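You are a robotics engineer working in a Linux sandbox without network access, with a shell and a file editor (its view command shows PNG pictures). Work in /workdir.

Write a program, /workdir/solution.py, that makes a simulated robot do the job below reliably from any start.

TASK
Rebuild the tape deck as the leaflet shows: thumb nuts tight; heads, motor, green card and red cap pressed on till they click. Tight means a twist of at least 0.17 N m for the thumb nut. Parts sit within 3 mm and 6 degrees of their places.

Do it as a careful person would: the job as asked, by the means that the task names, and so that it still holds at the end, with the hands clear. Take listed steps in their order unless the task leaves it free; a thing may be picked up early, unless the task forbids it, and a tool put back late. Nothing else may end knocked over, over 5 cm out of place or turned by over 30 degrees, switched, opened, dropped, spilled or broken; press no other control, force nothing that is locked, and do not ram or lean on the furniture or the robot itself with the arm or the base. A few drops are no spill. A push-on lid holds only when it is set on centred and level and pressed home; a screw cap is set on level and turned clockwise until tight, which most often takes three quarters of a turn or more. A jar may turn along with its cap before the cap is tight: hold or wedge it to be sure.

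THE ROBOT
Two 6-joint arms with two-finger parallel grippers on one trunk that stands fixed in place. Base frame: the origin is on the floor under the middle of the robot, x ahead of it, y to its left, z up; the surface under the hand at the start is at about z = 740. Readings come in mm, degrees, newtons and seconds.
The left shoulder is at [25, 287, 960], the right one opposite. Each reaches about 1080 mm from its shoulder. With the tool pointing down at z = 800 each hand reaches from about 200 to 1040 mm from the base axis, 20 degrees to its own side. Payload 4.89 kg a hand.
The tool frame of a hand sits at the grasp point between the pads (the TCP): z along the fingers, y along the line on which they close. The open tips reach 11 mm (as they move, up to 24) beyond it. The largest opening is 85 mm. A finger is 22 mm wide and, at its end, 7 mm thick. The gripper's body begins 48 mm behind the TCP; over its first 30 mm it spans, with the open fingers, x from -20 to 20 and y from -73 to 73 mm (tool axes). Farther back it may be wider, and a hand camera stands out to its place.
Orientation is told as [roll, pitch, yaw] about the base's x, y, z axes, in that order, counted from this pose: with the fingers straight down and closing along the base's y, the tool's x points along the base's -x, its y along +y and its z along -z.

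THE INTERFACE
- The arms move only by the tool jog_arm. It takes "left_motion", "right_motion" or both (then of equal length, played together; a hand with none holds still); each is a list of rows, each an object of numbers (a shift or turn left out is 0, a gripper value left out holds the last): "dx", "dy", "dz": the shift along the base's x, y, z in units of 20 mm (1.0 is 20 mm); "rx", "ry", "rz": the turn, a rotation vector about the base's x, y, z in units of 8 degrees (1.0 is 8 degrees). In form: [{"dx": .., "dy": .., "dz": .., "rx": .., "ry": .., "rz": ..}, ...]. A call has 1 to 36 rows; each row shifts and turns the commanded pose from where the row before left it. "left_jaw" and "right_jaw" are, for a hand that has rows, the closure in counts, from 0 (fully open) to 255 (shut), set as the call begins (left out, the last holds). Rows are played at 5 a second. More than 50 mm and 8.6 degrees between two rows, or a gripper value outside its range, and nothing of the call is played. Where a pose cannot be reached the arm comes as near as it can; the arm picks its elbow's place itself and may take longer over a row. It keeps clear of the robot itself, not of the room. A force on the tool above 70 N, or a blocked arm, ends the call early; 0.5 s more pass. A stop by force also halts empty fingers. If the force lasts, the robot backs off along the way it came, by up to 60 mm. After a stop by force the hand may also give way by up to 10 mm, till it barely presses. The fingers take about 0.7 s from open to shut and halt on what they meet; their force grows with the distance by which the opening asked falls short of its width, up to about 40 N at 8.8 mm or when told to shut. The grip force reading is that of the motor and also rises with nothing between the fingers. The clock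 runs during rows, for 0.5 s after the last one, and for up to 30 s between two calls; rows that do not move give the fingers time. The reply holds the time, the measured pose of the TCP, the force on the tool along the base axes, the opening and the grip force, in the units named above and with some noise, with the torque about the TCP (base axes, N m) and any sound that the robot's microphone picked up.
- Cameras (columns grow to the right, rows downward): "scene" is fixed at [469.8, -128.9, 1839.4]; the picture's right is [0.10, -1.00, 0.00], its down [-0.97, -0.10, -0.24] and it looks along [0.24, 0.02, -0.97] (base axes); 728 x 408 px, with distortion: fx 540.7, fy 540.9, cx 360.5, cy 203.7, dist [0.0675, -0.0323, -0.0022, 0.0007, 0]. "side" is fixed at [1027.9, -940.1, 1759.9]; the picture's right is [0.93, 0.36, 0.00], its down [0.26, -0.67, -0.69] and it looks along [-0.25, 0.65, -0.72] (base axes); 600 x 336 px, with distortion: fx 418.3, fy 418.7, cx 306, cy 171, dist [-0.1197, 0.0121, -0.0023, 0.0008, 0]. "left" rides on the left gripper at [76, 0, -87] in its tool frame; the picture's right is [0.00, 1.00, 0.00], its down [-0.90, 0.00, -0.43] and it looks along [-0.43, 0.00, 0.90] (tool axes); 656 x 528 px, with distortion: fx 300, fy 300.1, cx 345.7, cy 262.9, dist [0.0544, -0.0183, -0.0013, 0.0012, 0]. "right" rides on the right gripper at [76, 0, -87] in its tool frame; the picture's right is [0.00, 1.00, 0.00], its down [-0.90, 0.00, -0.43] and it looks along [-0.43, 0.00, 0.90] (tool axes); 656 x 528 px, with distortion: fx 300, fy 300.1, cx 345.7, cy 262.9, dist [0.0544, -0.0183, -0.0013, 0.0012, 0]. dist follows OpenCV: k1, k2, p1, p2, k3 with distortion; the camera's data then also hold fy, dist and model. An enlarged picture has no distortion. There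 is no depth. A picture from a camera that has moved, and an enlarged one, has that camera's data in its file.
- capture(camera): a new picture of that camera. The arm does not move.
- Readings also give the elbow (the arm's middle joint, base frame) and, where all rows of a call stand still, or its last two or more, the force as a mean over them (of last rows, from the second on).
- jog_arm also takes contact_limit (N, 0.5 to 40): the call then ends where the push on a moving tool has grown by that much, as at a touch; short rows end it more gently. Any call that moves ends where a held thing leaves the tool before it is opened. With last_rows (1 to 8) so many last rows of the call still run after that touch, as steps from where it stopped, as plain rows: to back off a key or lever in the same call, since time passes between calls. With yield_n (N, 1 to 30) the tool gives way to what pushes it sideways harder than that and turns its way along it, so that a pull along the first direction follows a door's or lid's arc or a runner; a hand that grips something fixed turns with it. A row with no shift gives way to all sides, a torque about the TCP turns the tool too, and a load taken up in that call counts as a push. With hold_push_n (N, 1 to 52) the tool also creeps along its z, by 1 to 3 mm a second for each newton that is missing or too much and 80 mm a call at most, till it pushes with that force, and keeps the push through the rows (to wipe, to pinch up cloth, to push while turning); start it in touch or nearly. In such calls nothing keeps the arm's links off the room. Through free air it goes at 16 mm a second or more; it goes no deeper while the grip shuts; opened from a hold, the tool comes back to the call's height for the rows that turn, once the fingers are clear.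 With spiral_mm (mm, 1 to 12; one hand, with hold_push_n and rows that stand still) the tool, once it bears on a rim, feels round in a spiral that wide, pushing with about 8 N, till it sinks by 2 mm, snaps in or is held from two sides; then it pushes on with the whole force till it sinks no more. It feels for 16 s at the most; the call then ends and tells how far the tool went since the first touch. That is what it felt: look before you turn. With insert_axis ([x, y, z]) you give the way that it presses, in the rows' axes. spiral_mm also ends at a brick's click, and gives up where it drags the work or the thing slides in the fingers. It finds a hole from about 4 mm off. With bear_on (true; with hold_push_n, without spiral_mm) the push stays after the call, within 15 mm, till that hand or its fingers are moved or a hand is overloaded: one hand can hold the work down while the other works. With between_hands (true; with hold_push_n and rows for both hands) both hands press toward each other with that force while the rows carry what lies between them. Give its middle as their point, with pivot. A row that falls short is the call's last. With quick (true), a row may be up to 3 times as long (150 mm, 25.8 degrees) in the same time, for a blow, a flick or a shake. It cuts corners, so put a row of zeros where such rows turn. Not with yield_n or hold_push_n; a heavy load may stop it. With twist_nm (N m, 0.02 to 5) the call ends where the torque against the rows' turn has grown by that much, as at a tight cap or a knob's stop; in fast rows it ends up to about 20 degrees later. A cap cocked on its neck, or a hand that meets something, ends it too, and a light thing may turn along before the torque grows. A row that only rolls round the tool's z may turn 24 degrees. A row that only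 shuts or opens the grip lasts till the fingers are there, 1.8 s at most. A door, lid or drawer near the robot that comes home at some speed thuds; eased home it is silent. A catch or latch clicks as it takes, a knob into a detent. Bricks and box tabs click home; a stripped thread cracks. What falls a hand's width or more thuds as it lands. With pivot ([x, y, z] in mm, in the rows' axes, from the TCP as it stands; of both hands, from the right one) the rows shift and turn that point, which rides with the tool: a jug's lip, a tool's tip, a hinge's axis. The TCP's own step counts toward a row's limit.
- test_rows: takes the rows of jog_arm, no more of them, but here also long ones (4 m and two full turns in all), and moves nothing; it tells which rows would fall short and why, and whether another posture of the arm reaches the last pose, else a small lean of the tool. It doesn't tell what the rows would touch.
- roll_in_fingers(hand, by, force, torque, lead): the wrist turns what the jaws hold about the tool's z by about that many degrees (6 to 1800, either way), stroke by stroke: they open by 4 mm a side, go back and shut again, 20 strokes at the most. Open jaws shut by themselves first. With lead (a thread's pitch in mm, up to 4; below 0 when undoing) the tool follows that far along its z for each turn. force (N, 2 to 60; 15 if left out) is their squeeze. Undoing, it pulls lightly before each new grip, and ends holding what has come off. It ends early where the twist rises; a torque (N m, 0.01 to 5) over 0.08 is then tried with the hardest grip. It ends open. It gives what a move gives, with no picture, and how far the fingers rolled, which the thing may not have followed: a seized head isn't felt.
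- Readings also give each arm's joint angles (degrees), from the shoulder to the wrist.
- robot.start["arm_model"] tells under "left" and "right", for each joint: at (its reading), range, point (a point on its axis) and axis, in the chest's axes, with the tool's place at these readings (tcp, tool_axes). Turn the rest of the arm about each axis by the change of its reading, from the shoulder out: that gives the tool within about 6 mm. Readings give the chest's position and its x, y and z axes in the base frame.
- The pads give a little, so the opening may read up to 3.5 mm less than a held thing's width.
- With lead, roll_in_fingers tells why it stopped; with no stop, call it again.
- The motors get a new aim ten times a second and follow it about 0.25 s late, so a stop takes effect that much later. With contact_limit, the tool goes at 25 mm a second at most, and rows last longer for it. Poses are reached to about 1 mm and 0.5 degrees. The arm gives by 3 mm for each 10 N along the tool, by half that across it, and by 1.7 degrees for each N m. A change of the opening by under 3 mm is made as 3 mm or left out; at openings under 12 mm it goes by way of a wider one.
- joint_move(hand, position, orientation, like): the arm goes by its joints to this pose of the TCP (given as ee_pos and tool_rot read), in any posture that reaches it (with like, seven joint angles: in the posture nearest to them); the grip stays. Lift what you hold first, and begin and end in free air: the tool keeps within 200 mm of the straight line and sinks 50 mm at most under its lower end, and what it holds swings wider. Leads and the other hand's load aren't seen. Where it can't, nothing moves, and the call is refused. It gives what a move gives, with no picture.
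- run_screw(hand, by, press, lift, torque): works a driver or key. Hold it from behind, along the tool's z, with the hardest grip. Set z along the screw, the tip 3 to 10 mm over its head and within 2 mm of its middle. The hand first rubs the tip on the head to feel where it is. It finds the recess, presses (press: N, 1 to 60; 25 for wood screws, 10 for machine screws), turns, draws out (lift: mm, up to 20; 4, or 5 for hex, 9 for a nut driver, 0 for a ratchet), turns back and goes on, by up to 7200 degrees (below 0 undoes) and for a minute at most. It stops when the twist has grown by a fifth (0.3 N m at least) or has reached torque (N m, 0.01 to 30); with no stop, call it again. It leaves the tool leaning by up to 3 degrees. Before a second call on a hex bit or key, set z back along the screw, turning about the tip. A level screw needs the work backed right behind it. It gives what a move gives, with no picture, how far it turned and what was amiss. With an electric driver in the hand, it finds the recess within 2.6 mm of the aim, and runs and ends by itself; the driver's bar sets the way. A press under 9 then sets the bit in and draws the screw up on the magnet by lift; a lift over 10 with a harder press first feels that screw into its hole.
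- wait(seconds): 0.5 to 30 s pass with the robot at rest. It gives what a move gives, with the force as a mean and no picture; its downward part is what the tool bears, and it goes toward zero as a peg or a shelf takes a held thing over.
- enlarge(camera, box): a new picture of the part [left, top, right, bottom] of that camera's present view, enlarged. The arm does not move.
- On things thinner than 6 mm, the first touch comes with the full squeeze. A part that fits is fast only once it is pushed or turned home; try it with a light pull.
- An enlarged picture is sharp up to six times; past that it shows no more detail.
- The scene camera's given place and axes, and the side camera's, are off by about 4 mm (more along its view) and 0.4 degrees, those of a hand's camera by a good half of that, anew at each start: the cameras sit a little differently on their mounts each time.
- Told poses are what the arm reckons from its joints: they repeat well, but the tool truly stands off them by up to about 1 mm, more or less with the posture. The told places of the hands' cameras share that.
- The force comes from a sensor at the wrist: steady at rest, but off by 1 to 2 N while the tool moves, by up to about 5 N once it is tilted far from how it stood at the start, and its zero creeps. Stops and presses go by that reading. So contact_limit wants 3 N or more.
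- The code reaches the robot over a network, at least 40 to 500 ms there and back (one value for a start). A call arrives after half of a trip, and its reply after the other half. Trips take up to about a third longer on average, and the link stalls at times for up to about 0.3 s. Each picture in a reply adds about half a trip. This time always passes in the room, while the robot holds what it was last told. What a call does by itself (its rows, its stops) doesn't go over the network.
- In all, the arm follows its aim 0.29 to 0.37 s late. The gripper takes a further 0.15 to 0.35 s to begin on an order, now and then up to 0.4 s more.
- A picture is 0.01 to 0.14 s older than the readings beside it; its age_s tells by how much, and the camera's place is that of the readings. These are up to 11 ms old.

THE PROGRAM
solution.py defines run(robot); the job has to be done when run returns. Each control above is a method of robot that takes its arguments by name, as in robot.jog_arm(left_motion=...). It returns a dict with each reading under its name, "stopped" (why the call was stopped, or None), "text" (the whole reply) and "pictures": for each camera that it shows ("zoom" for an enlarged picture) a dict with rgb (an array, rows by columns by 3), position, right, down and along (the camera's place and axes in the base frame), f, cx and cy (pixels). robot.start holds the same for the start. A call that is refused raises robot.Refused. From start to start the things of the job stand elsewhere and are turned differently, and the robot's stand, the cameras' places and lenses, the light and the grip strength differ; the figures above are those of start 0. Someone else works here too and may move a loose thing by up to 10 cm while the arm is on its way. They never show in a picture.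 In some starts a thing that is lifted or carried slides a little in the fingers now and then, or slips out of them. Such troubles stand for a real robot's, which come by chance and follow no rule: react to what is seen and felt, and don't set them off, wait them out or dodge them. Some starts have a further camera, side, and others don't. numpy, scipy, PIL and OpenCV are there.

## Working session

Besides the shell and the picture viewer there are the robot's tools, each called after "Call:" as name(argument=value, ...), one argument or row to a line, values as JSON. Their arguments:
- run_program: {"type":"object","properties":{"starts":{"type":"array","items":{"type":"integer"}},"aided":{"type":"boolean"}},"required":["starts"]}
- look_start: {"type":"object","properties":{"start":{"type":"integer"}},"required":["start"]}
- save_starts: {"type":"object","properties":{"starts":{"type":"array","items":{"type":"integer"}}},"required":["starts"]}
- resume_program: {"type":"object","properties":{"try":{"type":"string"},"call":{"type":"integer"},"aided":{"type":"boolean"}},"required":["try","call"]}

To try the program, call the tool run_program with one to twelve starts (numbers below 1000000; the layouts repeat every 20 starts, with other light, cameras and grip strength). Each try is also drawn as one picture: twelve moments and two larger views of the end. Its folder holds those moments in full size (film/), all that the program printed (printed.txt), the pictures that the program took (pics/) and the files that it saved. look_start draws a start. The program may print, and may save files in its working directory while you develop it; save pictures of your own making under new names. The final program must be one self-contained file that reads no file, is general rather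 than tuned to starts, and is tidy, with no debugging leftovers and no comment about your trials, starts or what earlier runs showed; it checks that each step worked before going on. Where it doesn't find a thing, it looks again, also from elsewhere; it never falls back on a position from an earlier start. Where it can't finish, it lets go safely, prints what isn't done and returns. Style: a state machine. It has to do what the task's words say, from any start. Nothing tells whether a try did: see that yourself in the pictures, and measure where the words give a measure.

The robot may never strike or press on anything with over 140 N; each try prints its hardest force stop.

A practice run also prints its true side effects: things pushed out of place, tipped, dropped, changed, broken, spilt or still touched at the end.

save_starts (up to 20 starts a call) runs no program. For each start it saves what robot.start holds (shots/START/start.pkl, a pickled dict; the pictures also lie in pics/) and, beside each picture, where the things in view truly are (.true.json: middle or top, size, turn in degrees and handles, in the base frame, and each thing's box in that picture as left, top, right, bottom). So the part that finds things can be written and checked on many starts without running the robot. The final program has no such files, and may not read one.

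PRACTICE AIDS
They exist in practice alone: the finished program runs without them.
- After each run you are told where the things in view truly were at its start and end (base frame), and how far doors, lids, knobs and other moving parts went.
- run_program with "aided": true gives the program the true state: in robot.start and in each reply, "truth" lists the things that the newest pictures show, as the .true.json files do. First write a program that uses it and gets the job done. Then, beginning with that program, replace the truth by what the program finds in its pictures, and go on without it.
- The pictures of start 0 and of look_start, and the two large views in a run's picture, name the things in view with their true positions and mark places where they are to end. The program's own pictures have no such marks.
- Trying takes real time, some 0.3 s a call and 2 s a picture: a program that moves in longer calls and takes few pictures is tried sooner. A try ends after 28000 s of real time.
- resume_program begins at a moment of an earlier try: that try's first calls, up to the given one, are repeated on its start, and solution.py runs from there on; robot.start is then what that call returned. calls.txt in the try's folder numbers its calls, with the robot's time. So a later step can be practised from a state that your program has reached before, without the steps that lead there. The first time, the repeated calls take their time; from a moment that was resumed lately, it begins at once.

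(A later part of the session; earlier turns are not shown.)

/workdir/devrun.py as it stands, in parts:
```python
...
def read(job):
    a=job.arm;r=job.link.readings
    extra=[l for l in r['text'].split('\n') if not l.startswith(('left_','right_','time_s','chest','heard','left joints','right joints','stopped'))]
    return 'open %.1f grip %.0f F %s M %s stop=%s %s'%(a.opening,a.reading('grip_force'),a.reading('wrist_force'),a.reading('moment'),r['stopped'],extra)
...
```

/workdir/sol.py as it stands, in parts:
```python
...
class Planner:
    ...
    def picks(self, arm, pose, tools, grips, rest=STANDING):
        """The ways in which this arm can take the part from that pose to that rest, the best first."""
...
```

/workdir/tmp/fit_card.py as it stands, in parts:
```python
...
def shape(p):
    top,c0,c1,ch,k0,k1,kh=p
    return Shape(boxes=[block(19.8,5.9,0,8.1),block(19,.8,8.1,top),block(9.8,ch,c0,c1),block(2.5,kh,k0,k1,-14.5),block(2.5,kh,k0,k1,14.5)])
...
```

Call:
run_program(
  starts=[124,126,127,128,129,130,131,132,133,134],
)

```text
start 124: the program ran to its end; ended at 1854 s after 626 calls; force stops 0; side effects: none; picture: runs/040_start124/film.png
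truly, at the start (base frame, mm): deck chassis middle [725.0, -44.0, 779.0], turned -86.0 degrees; dull drum half middle [1012.0, 240.0, 752.0], turned -17.0 degrees; shiny drum half middle [553.0, -340.0, 751.0], turned -13.0 degrees; large cam gear middle [821.0, 435.0, 749.0], turned 70.0 degrees; reel table middle [974.0, -367.0, 751.0], turned -70.0 degrees; reel table middle [775.0, 281.0, 751.0], turned 158.0 degrees; idler gear middle [887.0, -98.0, 748.0], turned -58.0 degrees; small gear middle [662.0, 354.0, 748.0], turned 134.0 degrees; guide roller middle [689.0, -227.0, 750.0], turned -89.0 degrees; guide roller middle [726.0, 226.0, 750.0], turned -103.0 degrees; pinch roller middle [608.0, -243.0, 751.0], turned -172.0 degrees; bridge bar middle [570.0, -31.0, 744.0], turned -86.0 degrees; roller cap middle [678.0, 172.0, 745.0], turned -109.0 degrees; loading motor middle [687.0, -446.0, 752.0], turned -108.0 degrees; erase head middle [614.0, 132.0, 747.0], turned -47.0 degrees; audio head middle [756.0, -241.0, 748.0], turned 47.0 degrees
truly, at the end (base frame, mm): deck chassis middle [725.0, -44.0, 779.0], turned -86.0 degrees; dull drum half middle [759.0, -11.0, 782.0], turned -31.0 degrees; shiny drum half middle [759.0, -11.0, 795.0], turned 7.0 degrees; large cam gear middle [675.0, -146.0, 775.0], turned 44.0 degrees; reel table middle [664.0, 18.0, 777.0], turned -51.0 degrees; reel table middle [671.0, -72.0, 777.0], turned 132.0 degrees; idler gear middle [667.0, -27.0, 774.0], turned -99.0 degrees; small gear middle [716.0, -149.0, 774.0], turned 94.0 degrees; guide roller middle [745.0, -66.0, 779.0], turned -56.0 degrees; guide roller middle [737.0, 41.0, 779.0], turned 155.0 degrees; pinch roller middle [749.0, -108.0, 779.0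], turned 147.0 degrees; bridge bar middle [807.0, -37.0, 804.0], turned -86.0 degrees; roller cap middle [750.0, -108.0, 796.0], turned -59.0 degrees; loading motor middle [755.0, -152.0, 783.0], turned -156.0 degrees; erase head middle [712.0, 72.0, 778.0], turned 95.0 degrees; audio head middle [781.0, -73.0, 778.0], turned 94.0 degrees
The tape deck is rebuilt.

start 126: the program ran to its end; ended at 1515 s after 564 calls; force stops 0; side effects: none; picture: runs/040_start126/film.png
truly, at the start (base frame, mm): deck chassis middle [690.0, -16.0, 779.0], turned -90.0 degrees; dull drum half middle [788.0, 240.0, 752.0], turned 0.0 degrees; shiny drum half middle [823.0, -300.0, 751.0], turned -135.0 degrees; large cam gear middle [868.0, 288.0, 749.0], turned -106.0 degrees; reel table middle [820.0, -196.0, 751.0], turned 77.0 degrees; reel table middle [539.0, 160.0, 751.0], turned -1.0 degrees; idler gear middle [629.0, -350.0, 748.0], turned -149.0 degrees; small gear middle [828.0, 86.0, 748.0], turned 41.0 degrees; guide roller middle [672.0, -282.0, 750.0], turned -98.0 degrees; guide roller middle [750.0, 170.0, 750.0], turned 135.0 degrees; pinch roller middle [761.0, -200.0, 751.0], turned 69.0 degrees; bridge bar middle [511.0, -162.0, 744.0], turned -90.0 degrees; roller cap middle [492.0, 115.0, 745.0], turned 85.0 degrees; loading motor middle [805.0, -447.0, 752.0], turned -87.0 degrees; erase head middle [549.0, 269.0, 747.0], turned -112.0 degrees; audio head middle [900.0, -381.0, 748.0], turned 107.0 degrees
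truly, at the end (base frame, mm): deck chassis middle [690.0, -16.0, 779.0], turned -90.0 degrees; dull drum half middle [726.0, 14.0, 782.0], turned 120.0 degrees; shiny drum half middle [726.0, 14.0, 795.0], turned -107.0 degrees; large cam gear middle [633.0, -114.0, 775.0], turned -106.0 degrees; reel table middle [634.0, 49.0, 777.0], turned 2.0 degrees; reel table middle [635.0, -40.0, 777.0], turned -31.0 degrees; idler gear middle [634.0, 5.0, 774.0], turned -57.0 degrees; small gear middle [674.0, -120.0, 774.0], turned 10.0 degrees; guide roller middle [708.0, -39.0, 779.0], turned -23.0 degrees; guide roller middle [707.0, 68.0, 779.0], turned 75.0 degrees; pinch roller middle [710.0, -82.0, 779.0], turned 38.0 degrees; bridge bar middle [772.0, -15.0, 804.0], turned 90.0 degrees; roller cap middle [711.0, -82.0, 796.0], turned 142.0 degrees; loading motor middle [713.0, -126.0, 783.0], turned -120.0 degrees; erase head middle [685.0, 100.0, 779.0], turned -90.0 degrees; audio head middle [744.0, -50.0, 778.0], turned 90.0 degrees
The tape deck is rebuilt.

start 127: the program ran to its end; ended at 1402 s after 550 calls; force stops 0; side effects: none; picture: runs/040_start127/film.png
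truly, at the start (base frame, mm): deck chassis middle [712.0, 22.0, 779.0], turned -1.0 degrees; dull drum half middle [573.0, 367.0, 752.0], turned 114.0 degrees; shiny drum half middle [579.0, -324.0, 751.0], turned -83.0 degrees; large cam gear middle [880.0, 261.0, 749.0], turned 68.0 degrees; reel table middle [473.0, -204.0, 751.0], turned -118.0 degrees; reel table middle [698.0, 316.0, 751.0], turned -46.0 degrees; idler gear middle [809.0, -242.0, 748.0], turned 36.0 degrees; small gear middle [718.0, 206.0, 748.0], turned 21.0 degrees; guide roller middle [870.0, -224.0, 750.0], turned -39.0 degrees; guide roller middle [789.0, 313.0, 750.0], turned -36.0 degrees; pinch roller middle [875.0, -290.0, 751.0], turned -137.0 degrees; bridge bar middle [540.0, -14.0, 744.0], turned -88.0 degrees; roller cap middle [483.0, 129.0, 745.0], turned 53.0 degrees; loading motor middle [686.0, -365.0, 752.0], turned -101.0 degrees; erase head middle [802.0, 376.0, 747.0], turned -55.0 degrees; audio head middle [668.0, -194.0, 748.0], turned -66.0 degrees
truly, at the end (base frame, mm): deck chassis middle [712.0, 23.0, 779.0], turned -1.0 degrees; dull drum half middle [683.0, 59.0, 782.0], turned -142.0 degrees; shiny drum half middle [683.0, 59.0, 795.0], turned -54.0 degrees; large cam gear middle [809.0, -37.0, 775.0], turned 67.0 degrees; reel table middle [645.0, -33.0, 777.0], turned -163.0 degrees; reel table middle [735.0, -33.0, 777.0], turned -77.0 degrees; idler gear middle [690.0, -33.0, 774.0], turned 109.0 degrees; small gear middle [816.0, 4.0, 774.0], turned 5.0 degrees; guide roller middle [736.0, 40.0, 779.0], turned -9.0 degrees; guide roller middle [628.0, 41.0, 779.0], turned -51.0 degrees; pinch roller middle [778.0, 42.0, 779.0], turned -62.0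 degrees; bridge bar middle [712.0, 105.0, 804.0], turned -1.0 degrees; roller cap middle [778.0, 42.0, 796.0], turned 39.0 degrees; loading motor middle [822.0, 43.0, 783.0], turned -151.0 degrees; erase head middle [596.0, 20.0, 778.0], turned 180.0 degrees; audio head middle [746.0, 76.0, 779.0], turned -1.0 degrees
The tape deck is rebuilt.

start 128: the program ran to its end; ended at 1383 s after 503 calls; force stops 0; side effects: none; picture: runs/040_start128/film.png
truly, at the start (base frame, mm): deck chassis middle [688.0, 76.0, 779.0], turned -87.0 degrees; dull drum half middle [835.0, 463.0, 752.0], turned -24.0 degrees; shiny drum half middle [884.0, -264.0, 751.0], turned 48.0 degrees; large cam gear middle [501.0, 397.0, 749.0], turned -31.0 degrees; reel table middle [637.0, -298.0, 751.0], turned -70.0 degrees; reel table middle [627.0, 282.0, 751.0], turned -99.0 degrees; idler gear middle [770.0, -120.0, 748.0], turned -67.0 degrees; small gear middle [697.0, 298.0, 748.0], turned -79.0 degrees; guide roller middle [556.0, -167.0, 750.0], turned -17.0 degrees; guide roller middle [836.0, 7.0, 750.0], turned 69.0 degrees; pinch roller middle [589.0, -143.0, 751.0], turned -83.0 degrees; bridge bar middle [549.0, 133.0, 744.0], turned -85.0 degrees; roller cap middle [502.0, 263.0, 745.0], turned -20.0 degrees; loading motor middle [783.0, -373.0, 752.0], turned 65.0 degrees; erase head middle [693.0, 350.0, 747.0], turned -134.0 degrees; audio head middle [491.0, 139.0, 748.0], turned -40.0 degrees
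truly, at the end (base frame, mm): deck chassis middle [688.0, 76.0, 779.0], turned -87.0 degrees; dull drum half middle [723.0, 109.0, 782.0], turned 174.0 degrees; shiny drum half middle [723.0, 108.0, 795.0], turned 80.0 degrees; large cam gear middle [635.0, -25.0, 775.0], turned -44.0 degrees; reel table middle [629.0, 139.0, 777.0], turned -96.0 degrees; reel table middle [633.0, 50.0, 777.0], turned -127.0 degrees; idler gear middle [631.0, 95.0, 774.0], turned -34.0 degrees; small gear middle [676.0, -28.0, 774.0], turned -106.0 degrees; guide roller middle [708.0, 53.0, 779.0], turned -15.0 degrees; guide roller middle [702.0, 161.0, 779.0], turned 132.0 degrees; pinch roller middle [712.0, 12.0, 779.0], turned -110.0 degrees; bridge bar middle [770.0, 80.0, 804.0], turned 93.0 degrees; roller cap middle [712.0, 11.0, 796.0], turned -4.0 degrees; loading motor middle [716.0, -32.0, 783.0], turned -147.0 degrees; erase head middle [678.0, 192.0, 779.0], turned -87.0 degrees; audio head middle [744.0, 45.0, 778.0], turned -87.0 degrees
The tape deck is rebuilt.

start 129: the program ran to its end; ended at 1749 s after 617 calls; force stops 0; side effects: none; picture: runs/040_start129/film.png
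truly, at the start (base frame, mm): deck chassis middle [736.0, -113.0, 779.0], turned -88.0 degrees; dull drum half middle [936.0, 295.0, 752.0], turned 160.0 degrees; shiny drum half middle [775.0, -312.0, 751.0], turned -84.0 degrees; large cam gear middle [567.0, 117.0, 749.0], turned -165.0 degrees; reel table middle [855.0, -398.0, 751.0], turned 100.0 degrees; reel table middle [530.0, -117.0, 751.0], turned -122.0 degrees; idler gear middle [648.0, -414.0, 748.0], turned 131.0 degrees; small gear middle [895.0, 203.0, 748.0], turned -55.0 degrees; guide roller middle [847.0, -316.0, 750.0], turned -45.0 degrees; guide roller middle [758.0, 192.0, 750.0], turned 19.0 degrees; pinch roller middle [882.0, -99.0, 751.0], turned 132.0 degrees; bridge bar middle [599.0, -131.0, 744.0], turned -86.0 degrees; roller cap middle [819.0, 82.0, 745.0], turned -166.0 degrees; loading motor middle [538.0, -228.0, 752.0], turned 125.0 degrees; erase head middle [544.0, -15.0, 747.0], turned -141.0 degrees; audio head middle [670.0, -326.0, 748.0], turned 28.0 degrees
truly, at the end (base frame, mm): deck chassis middle [736.0, -113.0, 779.0], turned -88.0 degrees; dull drum half middle [771.0, -82.0, 782.0], turned -93.0 degrees; shiny drum half middle [771.0, -82.0, 795.0], turned -66.0 degrees; large cam gear middle [682.0, -213.0, 775.0], turned -163.0 degrees; reel table middle [678.0, -49.0, 777.0], turned 41.0 degrees; reel table middle [681.0, -139.0, 777.0], turned -75.0 degrees; idler gear middle [680.0, -94.0, 774.0], turned -152.0 degrees; small gear middle [722.0, -218.0, 774.0], turned -53.0 degrees; guide roller middle [755.0, -136.0, 779.0], turned 32.0 degrees; guide roller middle [751.0, -28.0, 779.0], turned -39.0 degrees; pinch roller middle [758.0, -179.0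, 779.0], turned 104.0 degrees; bridge bar middle [819.0, -110.0, 804.0], turned -88.0 degrees; roller cap middle [758.0, -178.0, 796.0], turned 168.0 degrees; loading motor middle [762.0, -222.0, 783.0], turned -26.0 degrees; erase head middle [728.0, 3.0, 778.0], turned -88.0 degrees; audio head middle [791.0, -145.0, 779.0], turned 92.0 degrees
The tape deck is rebuilt.

start 130: the program ran to its end; ended at 1518 s after 548 calls; force stops 0; side effects: none; picture: runs/040_start130/film.png
truly, at the start (base frame, mm): deck chassis middle [723.0, -21.0, 779.0], turned -78.0 degrees; dull drum half middle [677.0, 205.0, 752.0], turned -118.0 degrees; shiny drum half middle [526.0, -484.0, 751.0], turned 67.0 degrees; large cam gear middle [544.0, 223.0, 749.0], turned -107.0 degrees; reel table middle [577.0, -308.0, 751.0], turned 98.0 degrees; reel table middle [625.0, 339.0, 751.0], turned -110.0 degrees; idler gear middle [631.0, -471.0, 748.0], turned -77.0 degrees; small gear middle [816.0, 301.0, 748.0], turned 161.0 degrees; guide roller middle [670.0, -399.0, 750.0], turned 129.0 degrees; guide roller middle [809.0, 173.0, 750.0], turned -23.0 degrees; pinch roller middle [815.0, -440.0, 751.0], turned 69.0 degrees; bridge bar middle [536.0, 43.0, 744.0], turned -90.0 degrees; roller cap middle [817.0, 253.0, 745.0], turned 130.0 degrees; loading motor middle [605.0, -247.0, 752.0], turned -79.0 degrees; erase head middle [478.0, -44.0, 747.0], turned -19.0 degrees; audio head middle [660.0, -276.0, 748.0], turned -37.0 degrees
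truly, at the end (base frame, mm): deck chassis middle [723.0, -20.0, 779.0], turned -78.0 degrees; dull drum half middle [752.0, 16.0, 782.0], turned -2.0 degrees; shiny drum half middle [752.0, 17.0, 795.0], turned -148.0 degrees; large cam gear middle [686.0, -127.0, 775.0], turned -109.0 degrees; reel table middle [655.0, 33.0, 777.0], turned 109.0 degrees; reel table middle [673.0, -55.0, 777.0], turned -143.0 degrees; idler gear middle [664.0, -11.0, 774.0], turned -51.0 degrees; small gear middle [727.0, -126.0, 774.0], turned 128.0 degrees; guide roller middle [745.0, -40.0, 779.0], turned -145.0 degrees; guide roller middle [724.0, 66.0, 779.0], turned -56.0 degrees; pinch roller middle [756.0, -81.0, 779.0], turned 80.0 degrees; bridge bar middle [802.0, -3.0, 804.0], turned 101.0 degrees; roller cap middle [756.0, -81.0, 796.0], turned 150.0 degrees; loading motor middle [766.0, -123.0, 783.0], turned 161.0 degrees; erase head middle [695.0, 93.0, 779.0], turned 101.0 degrees; audio head middle [782.0, -42.0, 779.0], turned -78.0 degrees
The tape deck is rebuilt.

start 131: the program ran to its end; ended at 1512 s after 554 calls; force stops 0; side effects: none; picture: runs/040_start131/film.png
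truly, at the start (base frame, mm): deck chassis middle [780.0, 4.0, 779.0], turned -90.0 degrees; dull drum half middle [883.0, 411.0, 752.0], turned -180.0 degrees; shiny drum half middle [999.0, -402.0, 751.0], turned -129.0 degrees; large cam gear middle [1008.0, 303.0, 749.0], turned 58.0 degrees; reel table middle [763.0, -292.0, 751.0], turned -62.0 degrees; reel table middle [584.0, 291.0, 751.0], turned -77.0 degrees; idler gear middle [801.0, -223.0, 748.0], turned 2.0 degrees; small gear middle [675.0, 432.0, 748.0], turned -31.0 degrees; guide roller middle [659.0, -388.0, 750.0], turned 157.0 degrees; guide roller middle [566.0, 13.0, 750.0], turned 148.0 degrees; pinch roller middle [678.0, -301.0, 751.0], turned 141.0 degrees; bridge bar middle [558.0, -173.0, 744.0], turned -91.0 degrees; roller cap middle [529.0, 283.0, 745.0], turned -17.0 degrees; loading motor middle [704.0, -176.0, 752.0], turned 59.0 degrees; erase head middle [668.0, 250.0, 747.0], turned 23.0 degrees; audio head middle [697.0, -388.0, 748.0], turned -165.0 degrees
truly, at the end (base frame, mm): deck chassis middle [779.0, 5.0, 779.0], turned -89.0 degrees; dull drum half middle [815.0, 35.0, 782.0], turned -74.0 degrees; shiny drum half middle [815.0, 35.0, 795.0], turned -114.0 degrees; large cam gear middle [723.0, -94.0, 775.0], turned 44.0 degrees; reel table middle [723.0, 70.0, 777.0], turned -106.0 degrees; reel table middle [723.0, -20.0, 777.0], turned -107.0 degrees; idler gear middle [723.0, 25.0, 774.0], turned 78.0 degrees; small gear middle [764.0, -100.0, 774.0], turned -60.0 degrees; guide roller middle [798.0, -19.0, 779.0], turned -158.0 degrees; guide roller middle [797.0, 89.0, 779.0], turned 44.0 degrees; pinch roller middle [800.0, -61.0, 779.0], turned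 142.0 degrees; bridge bar middle [862.0, 6.0, 804.0], turned -89.0 degrees; roller cap middle [800.0, -61.0, 796.0], turned 44.0 degrees; loading motor middle [803.0, -105.0, 783.0], turned -104.0 degrees; erase head middle [774.0, 121.0, 779.0], turned 91.0 degrees; audio head middle [834.0, -29.0, 778.0], turned 91.0 degrees
The tape deck is rebuilt.

start 132: the program ran to its end; ended at 1506 s after 547 calls; force stops 0; side effects: none; picture: runs/040_start132/film.png
truly, at the start (base frame, mm): deck chassis middle [648.0, 96.0, 779.0], turned -91.0 degrees; dull drum half middle [568.0, 478.0, 752.0], turned -121.0 degrees; shiny drum half middle [712.0, -126.0, 751.0], turned -83.0 degrees; large cam gear middle [739.0, 357.0, 749.0], turned -37.0 degrees; reel table middle [524.0, -163.0, 751.0], turned -133.0 degrees; reel table middle [493.0, 308.0, 751.0], turned 38.0 degrees; idler gear middle [797.0, -99.0, 748.0], turned -128.0 degrees; small gear middle [805.0, 243.0, 748.0], turned 121.0 degrees; guide roller middle [685.0, -331.0, 750.0], turned 77.0 degrees; guide roller middle [561.0, 368.0, 750.0], turned 113.0 degrees; pinch roller middle [727.0, -223.0, 751.0], turned -148.0 degrees; bridge bar middle [500.0, 24.0, 744.0], turned -85.0 degrees; roller cap middle [771.0, 427.0, 745.0], turned 87.0 degrees; loading motor middle [523.0, -267.0, 752.0], turned 140.0 degrees; erase head middle [650.0, 361.0, 747.0], turned -15.0 degrees; audio head middle [636.0, -129.0, 748.0], turned 37.0 degrees
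truly, at the end (base frame, mm): deck chassis middle [648.0, 96.0, 779.0], turned -91.0 degrees; dull drum half middle [685.0, 125.0, 782.0], turned -153.0 degrees; shiny drum half middle [685.0, 126.0, 795.0], turned -84.0 degrees; large cam gear middle [588.0, -1.0, 775.0], turned -39.0 degrees; reel table middle [593.0, 163.0, 777.0], turned -165.0 degrees; reel table middle [592.0, 73.0, 777.0], turned 51.0 degrees; idler gear middle [592.0, 118.0, 774.0], turned -55.0 degrees; small gear middle [628.0, -8.0, 774.0], turned 89.0 degrees; guide roller middle [666.0, 72.0, 779.0], turned -179.0 degrees; guide roller middle [667.0, 180.0, 779.0], turned 67.0 degrees; pinch roller middle [666.0, 30.0, 779.0], turned -150.0 degrees; bridge bar middle [730.0, 94.0, 804.0], turned 89.0 degrees; roller cap middle [666.0, 30.0, 796.0], turned 97.0 degrees; loading motor middle [667.0, -14.0, 783.0], turned 14.0 degrees; erase head middle [646.0, 212.0, 778.0], turned 89.0 degrees; audio head middle [701.0, 61.0, 778.0], turned -91.0 degrees
The tape deck is rebuilt.

start 133: the program ran to its end; ended at 1410 s after 531 calls; force stops 0; side effects: none; picture: runs/040_start133/film.png
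truly, at the start (base frame, mm): deck chassis middle [731.0, -61.0, 779.0], turned -89.0 degrees; dull drum half middle [694.0, 134.0, 752.0], turned -94.0 degrees; shiny drum half middle [507.0, -282.0, 751.0], turned -113.0 degrees; large cam gear middle [848.0, 377.0, 749.0], turned 1.0 degrees; reel table middle [790.0, -280.0, 751.0], turned -5.0 degrees; reel table middle [645.0, 276.0, 751.0], turned 96.0 degrees; idler gear middle [719.0, -405.0, 748.0], turned 97.0 degrees; small gear middle [872.0, 76.0, 748.0], turned -43.0 degrees; guide roller middle [674.0, -384.0, 750.0], turned -172.0 degrees; guide roller middle [820.0, 321.0, 750.0], turned -176.0 degrees; pinch roller middle [500.0, -51.0, 751.0], turned 180.0 degrees; bridge bar middle [573.0, -44.0, 744.0], turned -96.0 degrees; roller cap middle [484.0, 62.0, 745.0], turned 135.0 degrees; loading motor middle [619.0, -247.0, 752.0], turned -165.0 degrees; erase head middle [522.0, 222.0, 747.0], turned 6.0 degrees; audio head middle [672.0, -265.0, 748.0], turned -91.0 degrees
truly, at the end (base frame, mm): deck chassis middle [731.0, -60.0, 779.0], turned -89.0 degrees; dull drum half middle [767.0, -29.0, 782.0], turned 27.0 degrees; shiny drum half middle [767.0, -29.0, 795.0], turned -96.0 degrees; large cam gear middle [675.0, -159.0, 775.0], turned -28.0 degrees; reel table middle [674.0, 5.0, 777.0], turned 71.0 degrees; reel table middle [676.0, -85.0, 777.0], turned 68.0 degrees; idler gear middle [675.0, -40.0, 774.0], turned 53.0 degrees; small gear middle [716.0, -164.0, 774.0], turned -45.0 degrees; guide roller middle [750.0, -84.0, 779.0], turned -95.0 degrees; guide roller middle [748.0, 24.0, 779.0], turned 109.0 degrees; pinch roller middle [753.0, -125.0, 779.0], turned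 -179.0 degrees; bridge bar middle [814.0, -58.0, 804.0], turned -89.0 degrees; roller cap middle [753.0, -125.0, 796.0], turned -165.0 degrees; loading motor middle [756.0, -169.0, 783.0], turned 45.0 degrees; erase head middle [725.0, 56.0, 778.0], turned 91.0 degrees; audio head middle [786.0, -93.0, 779.0], turned -89.0 degrees
The tape deck is rebuilt.

start 134: the program ran to its end; ended at 1645 s after 561 calls; force stops 0; side effects: none; picture: runs/040_start134/film.png
truly, at the start (base frame, mm): deck chassis middle [808.0, -73.0, 779.0], turned -90.0 degrees; dull drum half middle [767.0, 171.0, 752.0], turned 6.0 degrees; shiny drum half middle [904.0, -277.0, 751.0], turned 176.0 degrees; large cam gear middle [785.0, 268.0, 749.0], turned 104.0 degrees; reel table middle [1015.0, -391.0, 751.0], turned -79.0 degrees; reel table middle [1049.0, 238.0, 751.0], turned -146.0 degrees; idler gear middle [686.0, -428.0, 748.0], turned -84.0 degrees; small gear middle [590.0, 173.0, 748.0], turned 125.0 degrees; guide roller middle [780.0, -316.0, 750.0], turned -170.0 degrees; guide roller middle [811.0, 108.0, 750.0], turned -105.0 degrees; pinch roller middle [799.0, -528.0, 751.0], turned 174.0 degrees; bridge bar middle [613.0, -160.0, 744.0], turned 74.0 degrees; roller cap middle [933.0, 75.0, 745.0], turned 36.0 degrees; loading motor middle [826.0, -296.0, 752.0], turned 108.0 degrees; erase head middle [694.0, 201.0, 747.0], turned 156.0 degrees; audio head middle [871.0, -433.0, 748.0], turned -120.0 degrees
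truly, at the end (base frame, mm): deck chassis middle [808.0, -73.0, 779.0], turned -89.0 degrees; dull drum half middle [844.0, -42.0, 782.0], turned 126.0 degrees; shiny drum half middle [844.0, -42.0, 795.0], turned 177.0 degrees; large cam gear middle [751.0, -171.0, 775.0], turned 75.0 degrees; reel table middle [752.0, -7.0, 777.0], turned -94.0 degrees; reel table middle [753.0, -98.0, 777.0], turned -160.0 degrees; idler gear middle [752.0, -52.0, 774.0], turned 22.0 degrees; small gear middle [792.0, -177.0, 774.0], turned 124.0 degrees; guide roller middle [826.0, -96.0, 779.0], turned -94.0 degrees; guide roller middle [825.0, 11.0, 779.0], turned 152.0 degrees; pinch roller middle [829.0, -139.0, 779.0], turned 160.0 degrees; bridge bar middle [890.0, -73.0, 804.0], turned 91.0 degrees; roller cap middle [829.0, -139.0, 796.0], turned 37.0 degrees; loading motor middle [831.0, -183.0, 783.0], turned 151.0 degrees; erase head middle [803.0, 43.0, 779.0], turned 90.0 degrees; audio head middle [862.0, -106.0, 778.0], turned -89.0 degrees
The tape deck is rebuilt.
```

```bash
cd /workdir && ls runs/040_start124 runs/040_start124/film && head -c 1500 runs/040_start124/calls.txt; echo; grep -n -E 'roll_in|twist_nm' runs/040_start124/calls.txt | cut -c1-260 | head -12; cat runs/040_start124/printed.txt; cat scan.py | head -40
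```

```text
runs/040_start124:
calls.txt
film
film.png
pics
printed.txt
solution.py

runs/040_start124/film:
00_0s.png
01_39s.png
02_90s.png
03_147s.png
04_209s.png
05_436s.png
06_609s.png
07_840s.png
08_1154s.png
09_1350s.png
10_1615s.png
11_1854s.png
1 3.3 s jog_arm
2 5.7 s jog_arm
3 6.0 s enlarge
4 6.4 s enlarge
5 9.4 s jog_arm
6 9.8 s enlarge
7 10.2 s enlarge
8 12.3 s jog_arm
9 12.6 s enlarge
10 12.9 s enlarge
11 16.4 s jog_arm
12 16.7 s enlarge
13 17.1 s enlarge
14 19.6 s jog_arm
15 19.9 s enlarge
16 20.3 s enlarge
17 25.0 s jog_arm
18 28.0 s jog_arm
19 28.3 s enlarge
20 28.6 s enlarge
21 31.7 s jog_arm
22 31.9 s enlarge
23 32.3 s enlarge
24 34.4 s jog_arm
25 34.6 s enlarge
26 35.0 s enlarge
27 38.5 s jog_arm
28 38.8 s enlarge
29 39.1 s enlarge
30 41.5 s jog_arm
31 41.7 s enlarge
32 42.0 s enlarge
33 47.5 s jog_arm
34 47.7 s enlarge
35 52.0 s jog_arm
36 52.2 s enlarge
37 55.8 s jog_arm
38 56.0 s enlarge
39 64.1 s jog_arm
40 64.3 s enlarge
41 67.8 s jog_arm
42 68.1 s enlarge
43 76.2 s jog_arm
44 82.2 s jog_arm
45 82.4 s enlarge
46 86.7 s jog_arm
47 87.0 s enlarge
48 90.5 s jog_arm
49 90.7 s enlarge
50 98.8 s jog_arm
51 99.1 s enlarge
52 102.6 s jog_arm
53 102.9 s enlarge
54 115.3 s jog_arm
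55 115.6 s enlarge
56 118.6 s jog_arm
57 120.2 s jog_arm
58 122.9 s jog_arm
59 124.4 s jog_arm
60 124.7 s enlarge
61 127.0 s jog_arm
62 129.4 s jog_arm
63 129.7 s enlarge
64 132.0 s jog_arm
65 134.2 s jog_arm
66 135.9 s jog_arm
67 138.1 s jog_arm
68 140.3 s jog_arm
69 140.5 s enlarge
70 142.4 s jog_arm
71 143.9 s jog_arm
72 146.7 s jog_arm
73 148.4 s jog_arm
74 148.6 s enlarge
75 151.0 s jog_arm
76 153.6 s jog_arm
77 153.8 s enlarge
78 155.5 s jog_arm
79 155.8 s enlarge
80 157.5 s jog_arm
81 159.1 s jog_arm
82 160.6 s jog_arm
83 164.5
122:122 300.6 s roll_in_fingers
123:123 364.7 s roll_in_fingers
124:124 401.0 s roll_in_fingers
128:128 436.5 s roll_in_fingers
574:574 1432.5 s roll_in_fingers
575:575 1497.0 s roll_in_fingers
576:576 1533.5 s roll_in_fingers
580:580 1569.4 s roll_in_fingers
584:584 1605.5 s roll_in_fingers
614:614 1734.1 s roll_in_fingers
615:615 1798.4 s roll_in_fingers
616:616 1833.8 s roll_in_fingers
The tape deck is rebuilt.
import glob,re,sys,numpy as np
for f in sorted(g for p in sys.argv[1:] for g in glob.glob('/workdir/runs/'+p+'*/log.txt')):
    out=[];st=k=c=None;clicks=0;nips=[]
    for l in open(f):
        m=re.match(r'== (\w+) \[(.*?)\] call (\d+)',l)
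        if m:
            st,k,c=m.groups()
            if st in('push','retake','find_deck','give_up') or (st=='survey' and c!='0'): out.append(f'{c} {st.upper()} {k}')
            continue
        tag=f'{c} {k[:9] if k else ""}:'
        if 'TROUBLE' in l: out.append(tag+' '+re.sub(r' open [\d.]+ grip.*','',l.strip()[8:])[:70])
        elif 'DOUBT' in l or 'Traceback' in l: out.append(tag+l.strip()[:30])
        elif l.startswith('   spiral'): out.append(tag+' spiral '+(re.search(r'first touch: (\[.*?\])',l) or [0,'?'])[1])
        elif 'SOUND' in l:
            if 'snap' in l or 'click' in l: clicks+=1
            else: out.append(tag+l.strip()[5:50])
        elif l.startswith('   nipped'): nips.append(re.search(r'M \[.*, (.*?)\]',l)[1]+('' if 'stop=stopped' in l else '!'))
        elif l.startswith('  mount'):
            s=np.array(re.search(r'support \[(.*?)\]',l)[1].split(),float)
            if s.min()<.6: out.append('cal %s'%s)
        elif ' deck change' in l:
            s=float(l.split()[-1])
            if s<.6 and st=='aim': out.append(tag+' deck %.2f'%s)
        elif re.match(r'  #\d+ pre ',l):
            v=np.array(re.search(r'\[(.*?)\]',l)[1].split(),float)
            if np.hypot(*v[:2])>2: out.append(tag+' pre %s'%v)
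    print(f.split('/')[-2],'clicks',clicks,'nips',' '.join(nips));[print('    ',o) for o in out]
```

```bash
cd /workdir && python - <<'EOF'
import cv2,glob,numpy as np
print(cv2.imread('runs/040_start124/film.png').shape)
import os
for d in sorted(glob.glob('runs/040_*')):
    L=[l.split() for l in open(d+'/calls.txt')]
    z=sorted(glob.glob(d+'/pics/*zoom*.png'))
    print(d[-3:],'calls',len(L),'rolls',sum(l[-1]=='roll_in_fingers' for l in L),'zooms',len(z),os.path.basename(z[-1]) if z else None, open(d+'/solution.py').read()==open('solution.py').read())
EOF
```

```text
(1000, 1280, 3)
124 calls 626 rolls 12 zooms 169 679_zoom.png True
126 calls 564 rolls 11 zooms 147 613_zoom.png True
127 calls 550 rolls 9 zooms 147 598_zoom.png True
128 calls 503 rolls 9 zooms 137 550_zoom.png True
129 calls 617 rolls 10 zooms 189 668_zoom.png True
130 calls 548 rolls 9 zooms 151 599_zoom.png True
131 calls 554 rolls 9 zooms 146 604_zoom.png True
132 calls 547 rolls 11 zooms 144 595_zoom.png True
133 calls 531 rolls 9 zooms 143 579_zoom.png True
134 calls 561 rolls 9 zooms 152 613_zoom.png True
```

View /workdir/runs/040_start124/film.png

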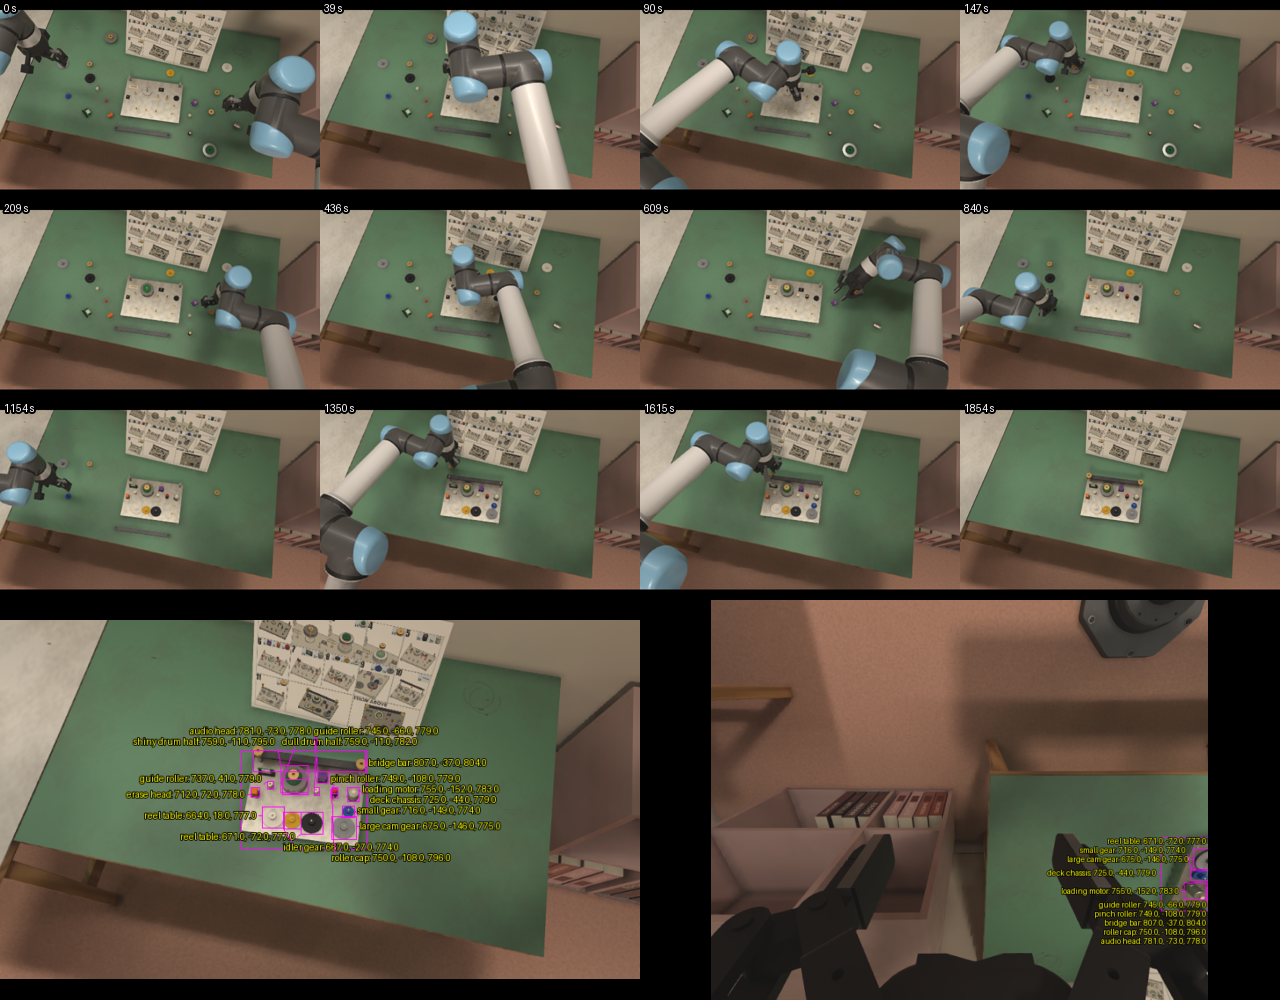

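```bash
cd /workdir && cat > tmp/ends.py <<'EOF'
import cv2,glob,sys,numpy as np
rows=[]
for d in sorted(glob.glob('/workdir/runs/%s_*'%sys.argv[1])):
    L=[l.split()[-1] for l in open(d+'/calls.txt')];z=sorted(glob.glob(d+'/pics/*zoom*.png'),key=lambda f:int(f.split('/')[-1].split('_')[0]))
    k=0;picks=[];armed=False
    for c in L:
        if c=='roll_in_fingers': armed=True
        if c=='enlarge':
            if armed: picks.append(z[k]);armed=False
            k+=1
    end=cv2.imread(sorted(glob.glob(d+'/film/*.png'))[-1])
    ims=[cv2.resize(cv2.imread(f),(250,200)) for f in picks[-3:]]
    h,w=end.shape[:2];ims.append(cv2.resize(end[:,w//8:-w//8],(250,200)))
    r=np.hstack(ims);cv2.putText(r,d[-3:]+' n=%d'%len(picks),(4,16),0,.55,(0,255,255),2);rows.append(r)
n=(len(rows)+1)//2;rows+=[rows[0]*0]*(2*n-len(rows))
cv2.imwrite('/workdir/tmp/m.jpg',np.hstack([np.vstack(rows[:n]),np.vstack(rows[n:])]),[1,92])
EOF
python tmp/ends.py 040
```

```text
(no output)
```

View /workdir/tmp/m.jpg

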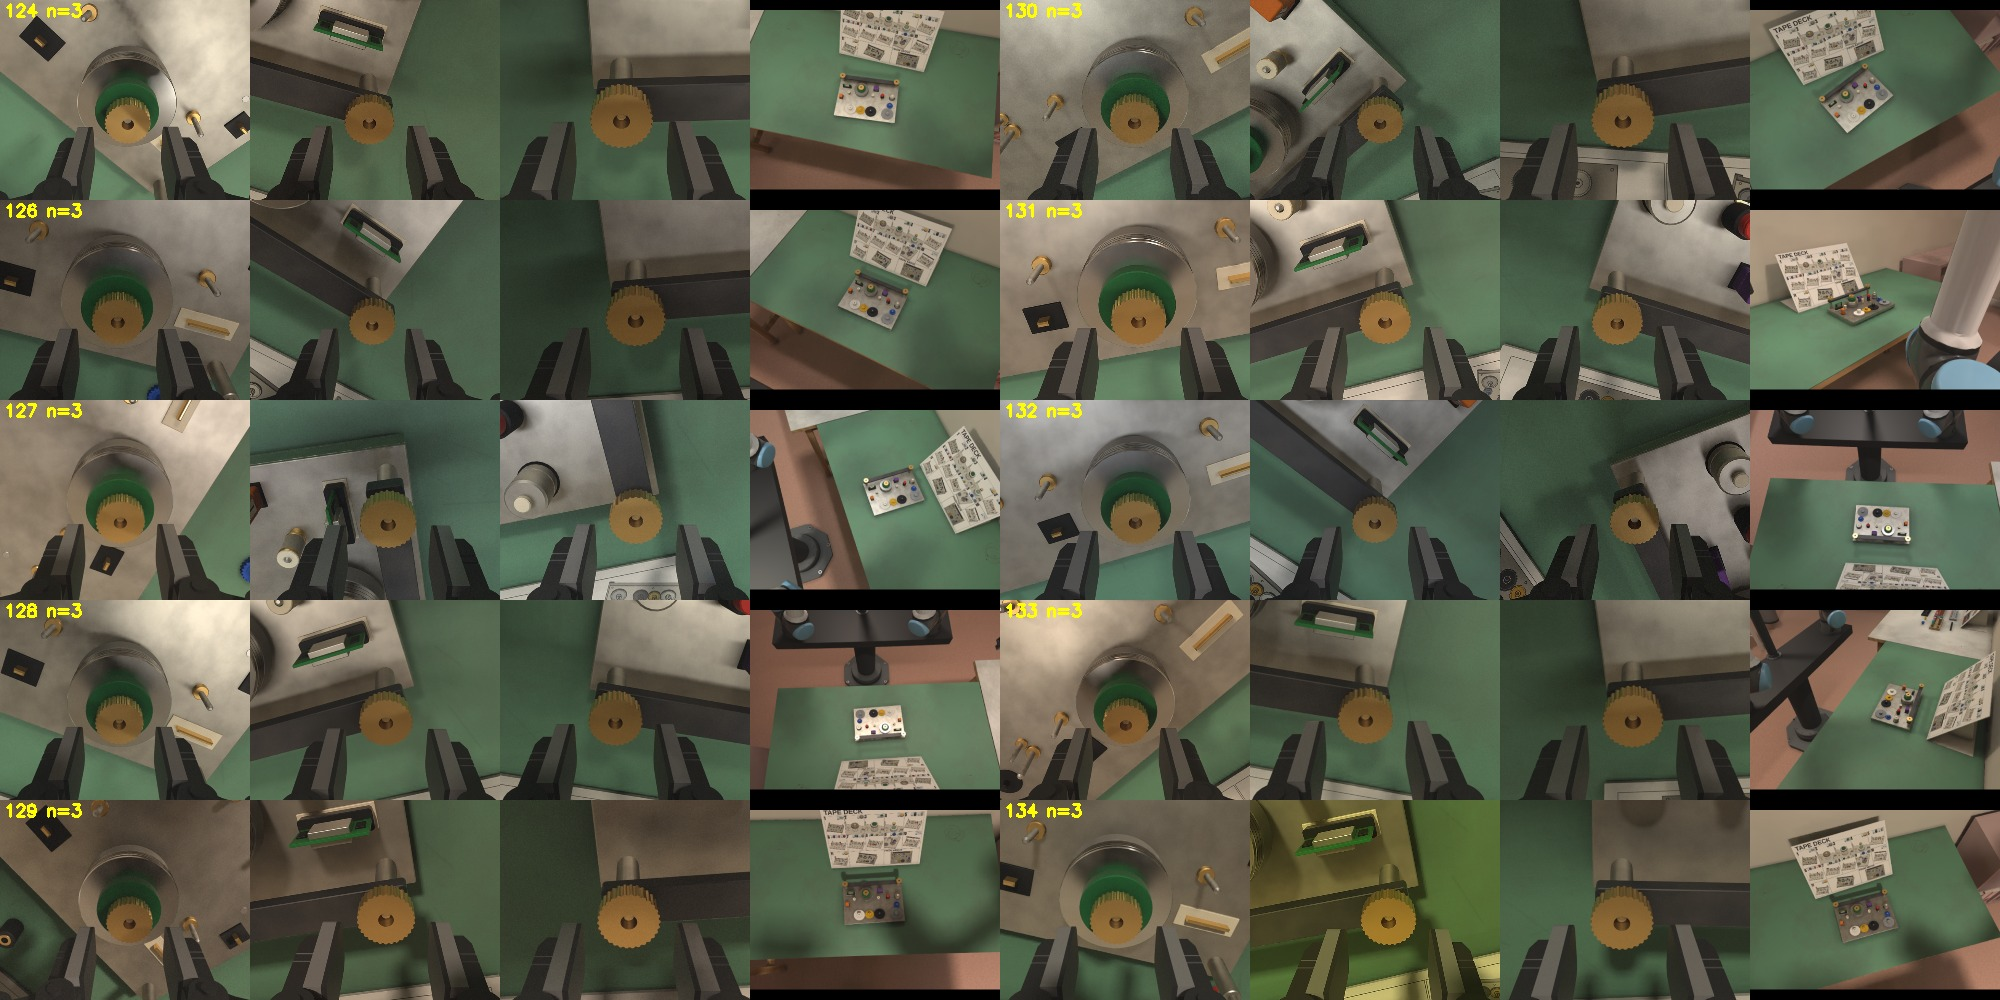

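```bash
cd /workdir && cmp solution.py tmp/final_040.py && echo same && python -m py_compile solution.py && wc -l solution.py && ls runs | grep '^040' && for d in runs/040_*; do echo "== $d"; cat $d/printed.txt | tail -5; ls $d; wc -l $d/calls.txt; done; head -30 runs/040_*124*/calls.txt
```

```text
same
1916 solution.py
040_start124
040_start126
040_start127
040_start128
040_start129
040_start130
040_start131
040_start132
040_start133
040_start134
== runs/040_start124
The tape deck is rebuilt.
calls.txt
film
film.png
pics
printed.txt
solution.py
626 runs/040_start124/calls.txt
== runs/040_start126
The tape deck is rebuilt.
calls.txt
film
film.png
pics
printed.txt
solution.py
564 runs/040_start126/calls.txt
== runs/040_start127
The tape deck is rebuilt.
calls.txt
film
film.png
pics
printed.txt
solution.py
550 runs/040_start127/calls.txt
== runs/040_start128
The tape deck is rebuilt.
calls.txt
film
film.png
pics
printed.txt
solution.py
503 runs/040_start128/calls.txt
== runs/040_start129
The tape deck is rebuilt.
calls.txt
film
film.png
pics
printed.txt
solution.py
617 runs/040_start129/calls.txt
== runs/040_start130
The tape deck is rebuilt.
calls.txt
film
film.png
pics
printed.txt
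solution.py
548 runs/040_start130/calls.txt
== runs/040_start131
The tape deck is rebuilt.
calls.txt
film
film.png
pics
printed.txt
solution.py
554 runs/040_start131/calls.txt
== runs/040_start132
The tape deck is rebuilt.
calls.txt
film
film.png
pics
printed.txt
solution.py
547 runs/040_start132/calls.txt
== runs/040_start133
The tape deck is rebuilt.
calls.txt
film
film.png
pics
printed.txt
solution.py
531 runs/040_start133/calls.txt
== runs/040_start134
The tape deck is rebuilt.
calls.txt
film
film.png
pics
printed.txt
solution.py
561 runs/040_start134/calls.txt
1 3.3 s jog_arm
2 5.7 s jog_arm
3 6.0 s enlarge
4 6.4 s enlarge
5 9.4 s jog_arm
6 9.8 s enlarge
7 10.2 s enlarge
8 12.3 s jog_arm
9 12.6 s enlarge
10 12.9 s enlarge
11 16.4 s jog_arm
12 16.7 s enlarge
13 17.1 s enlarge
14 19.6 s jog_arm
15 19.9 s enlarge
16 20.3 s enlarge
17 25.0 s jog_arm
18 28.0 s jog_arm
19 28.3 s enlarge
20 28.6 s enlarge
21 31.7 s jog_arm
22 31.9 s enlarge
23 32.3 s enlarge
24 34.4 s jog_arm
25 34.6 s enlarge
26 35.0 s enlarge
27 38.5 s jog_arm
28 38.8 s enlarge
29 39.1 s enlarge
30 41.5 s jog_arm
```

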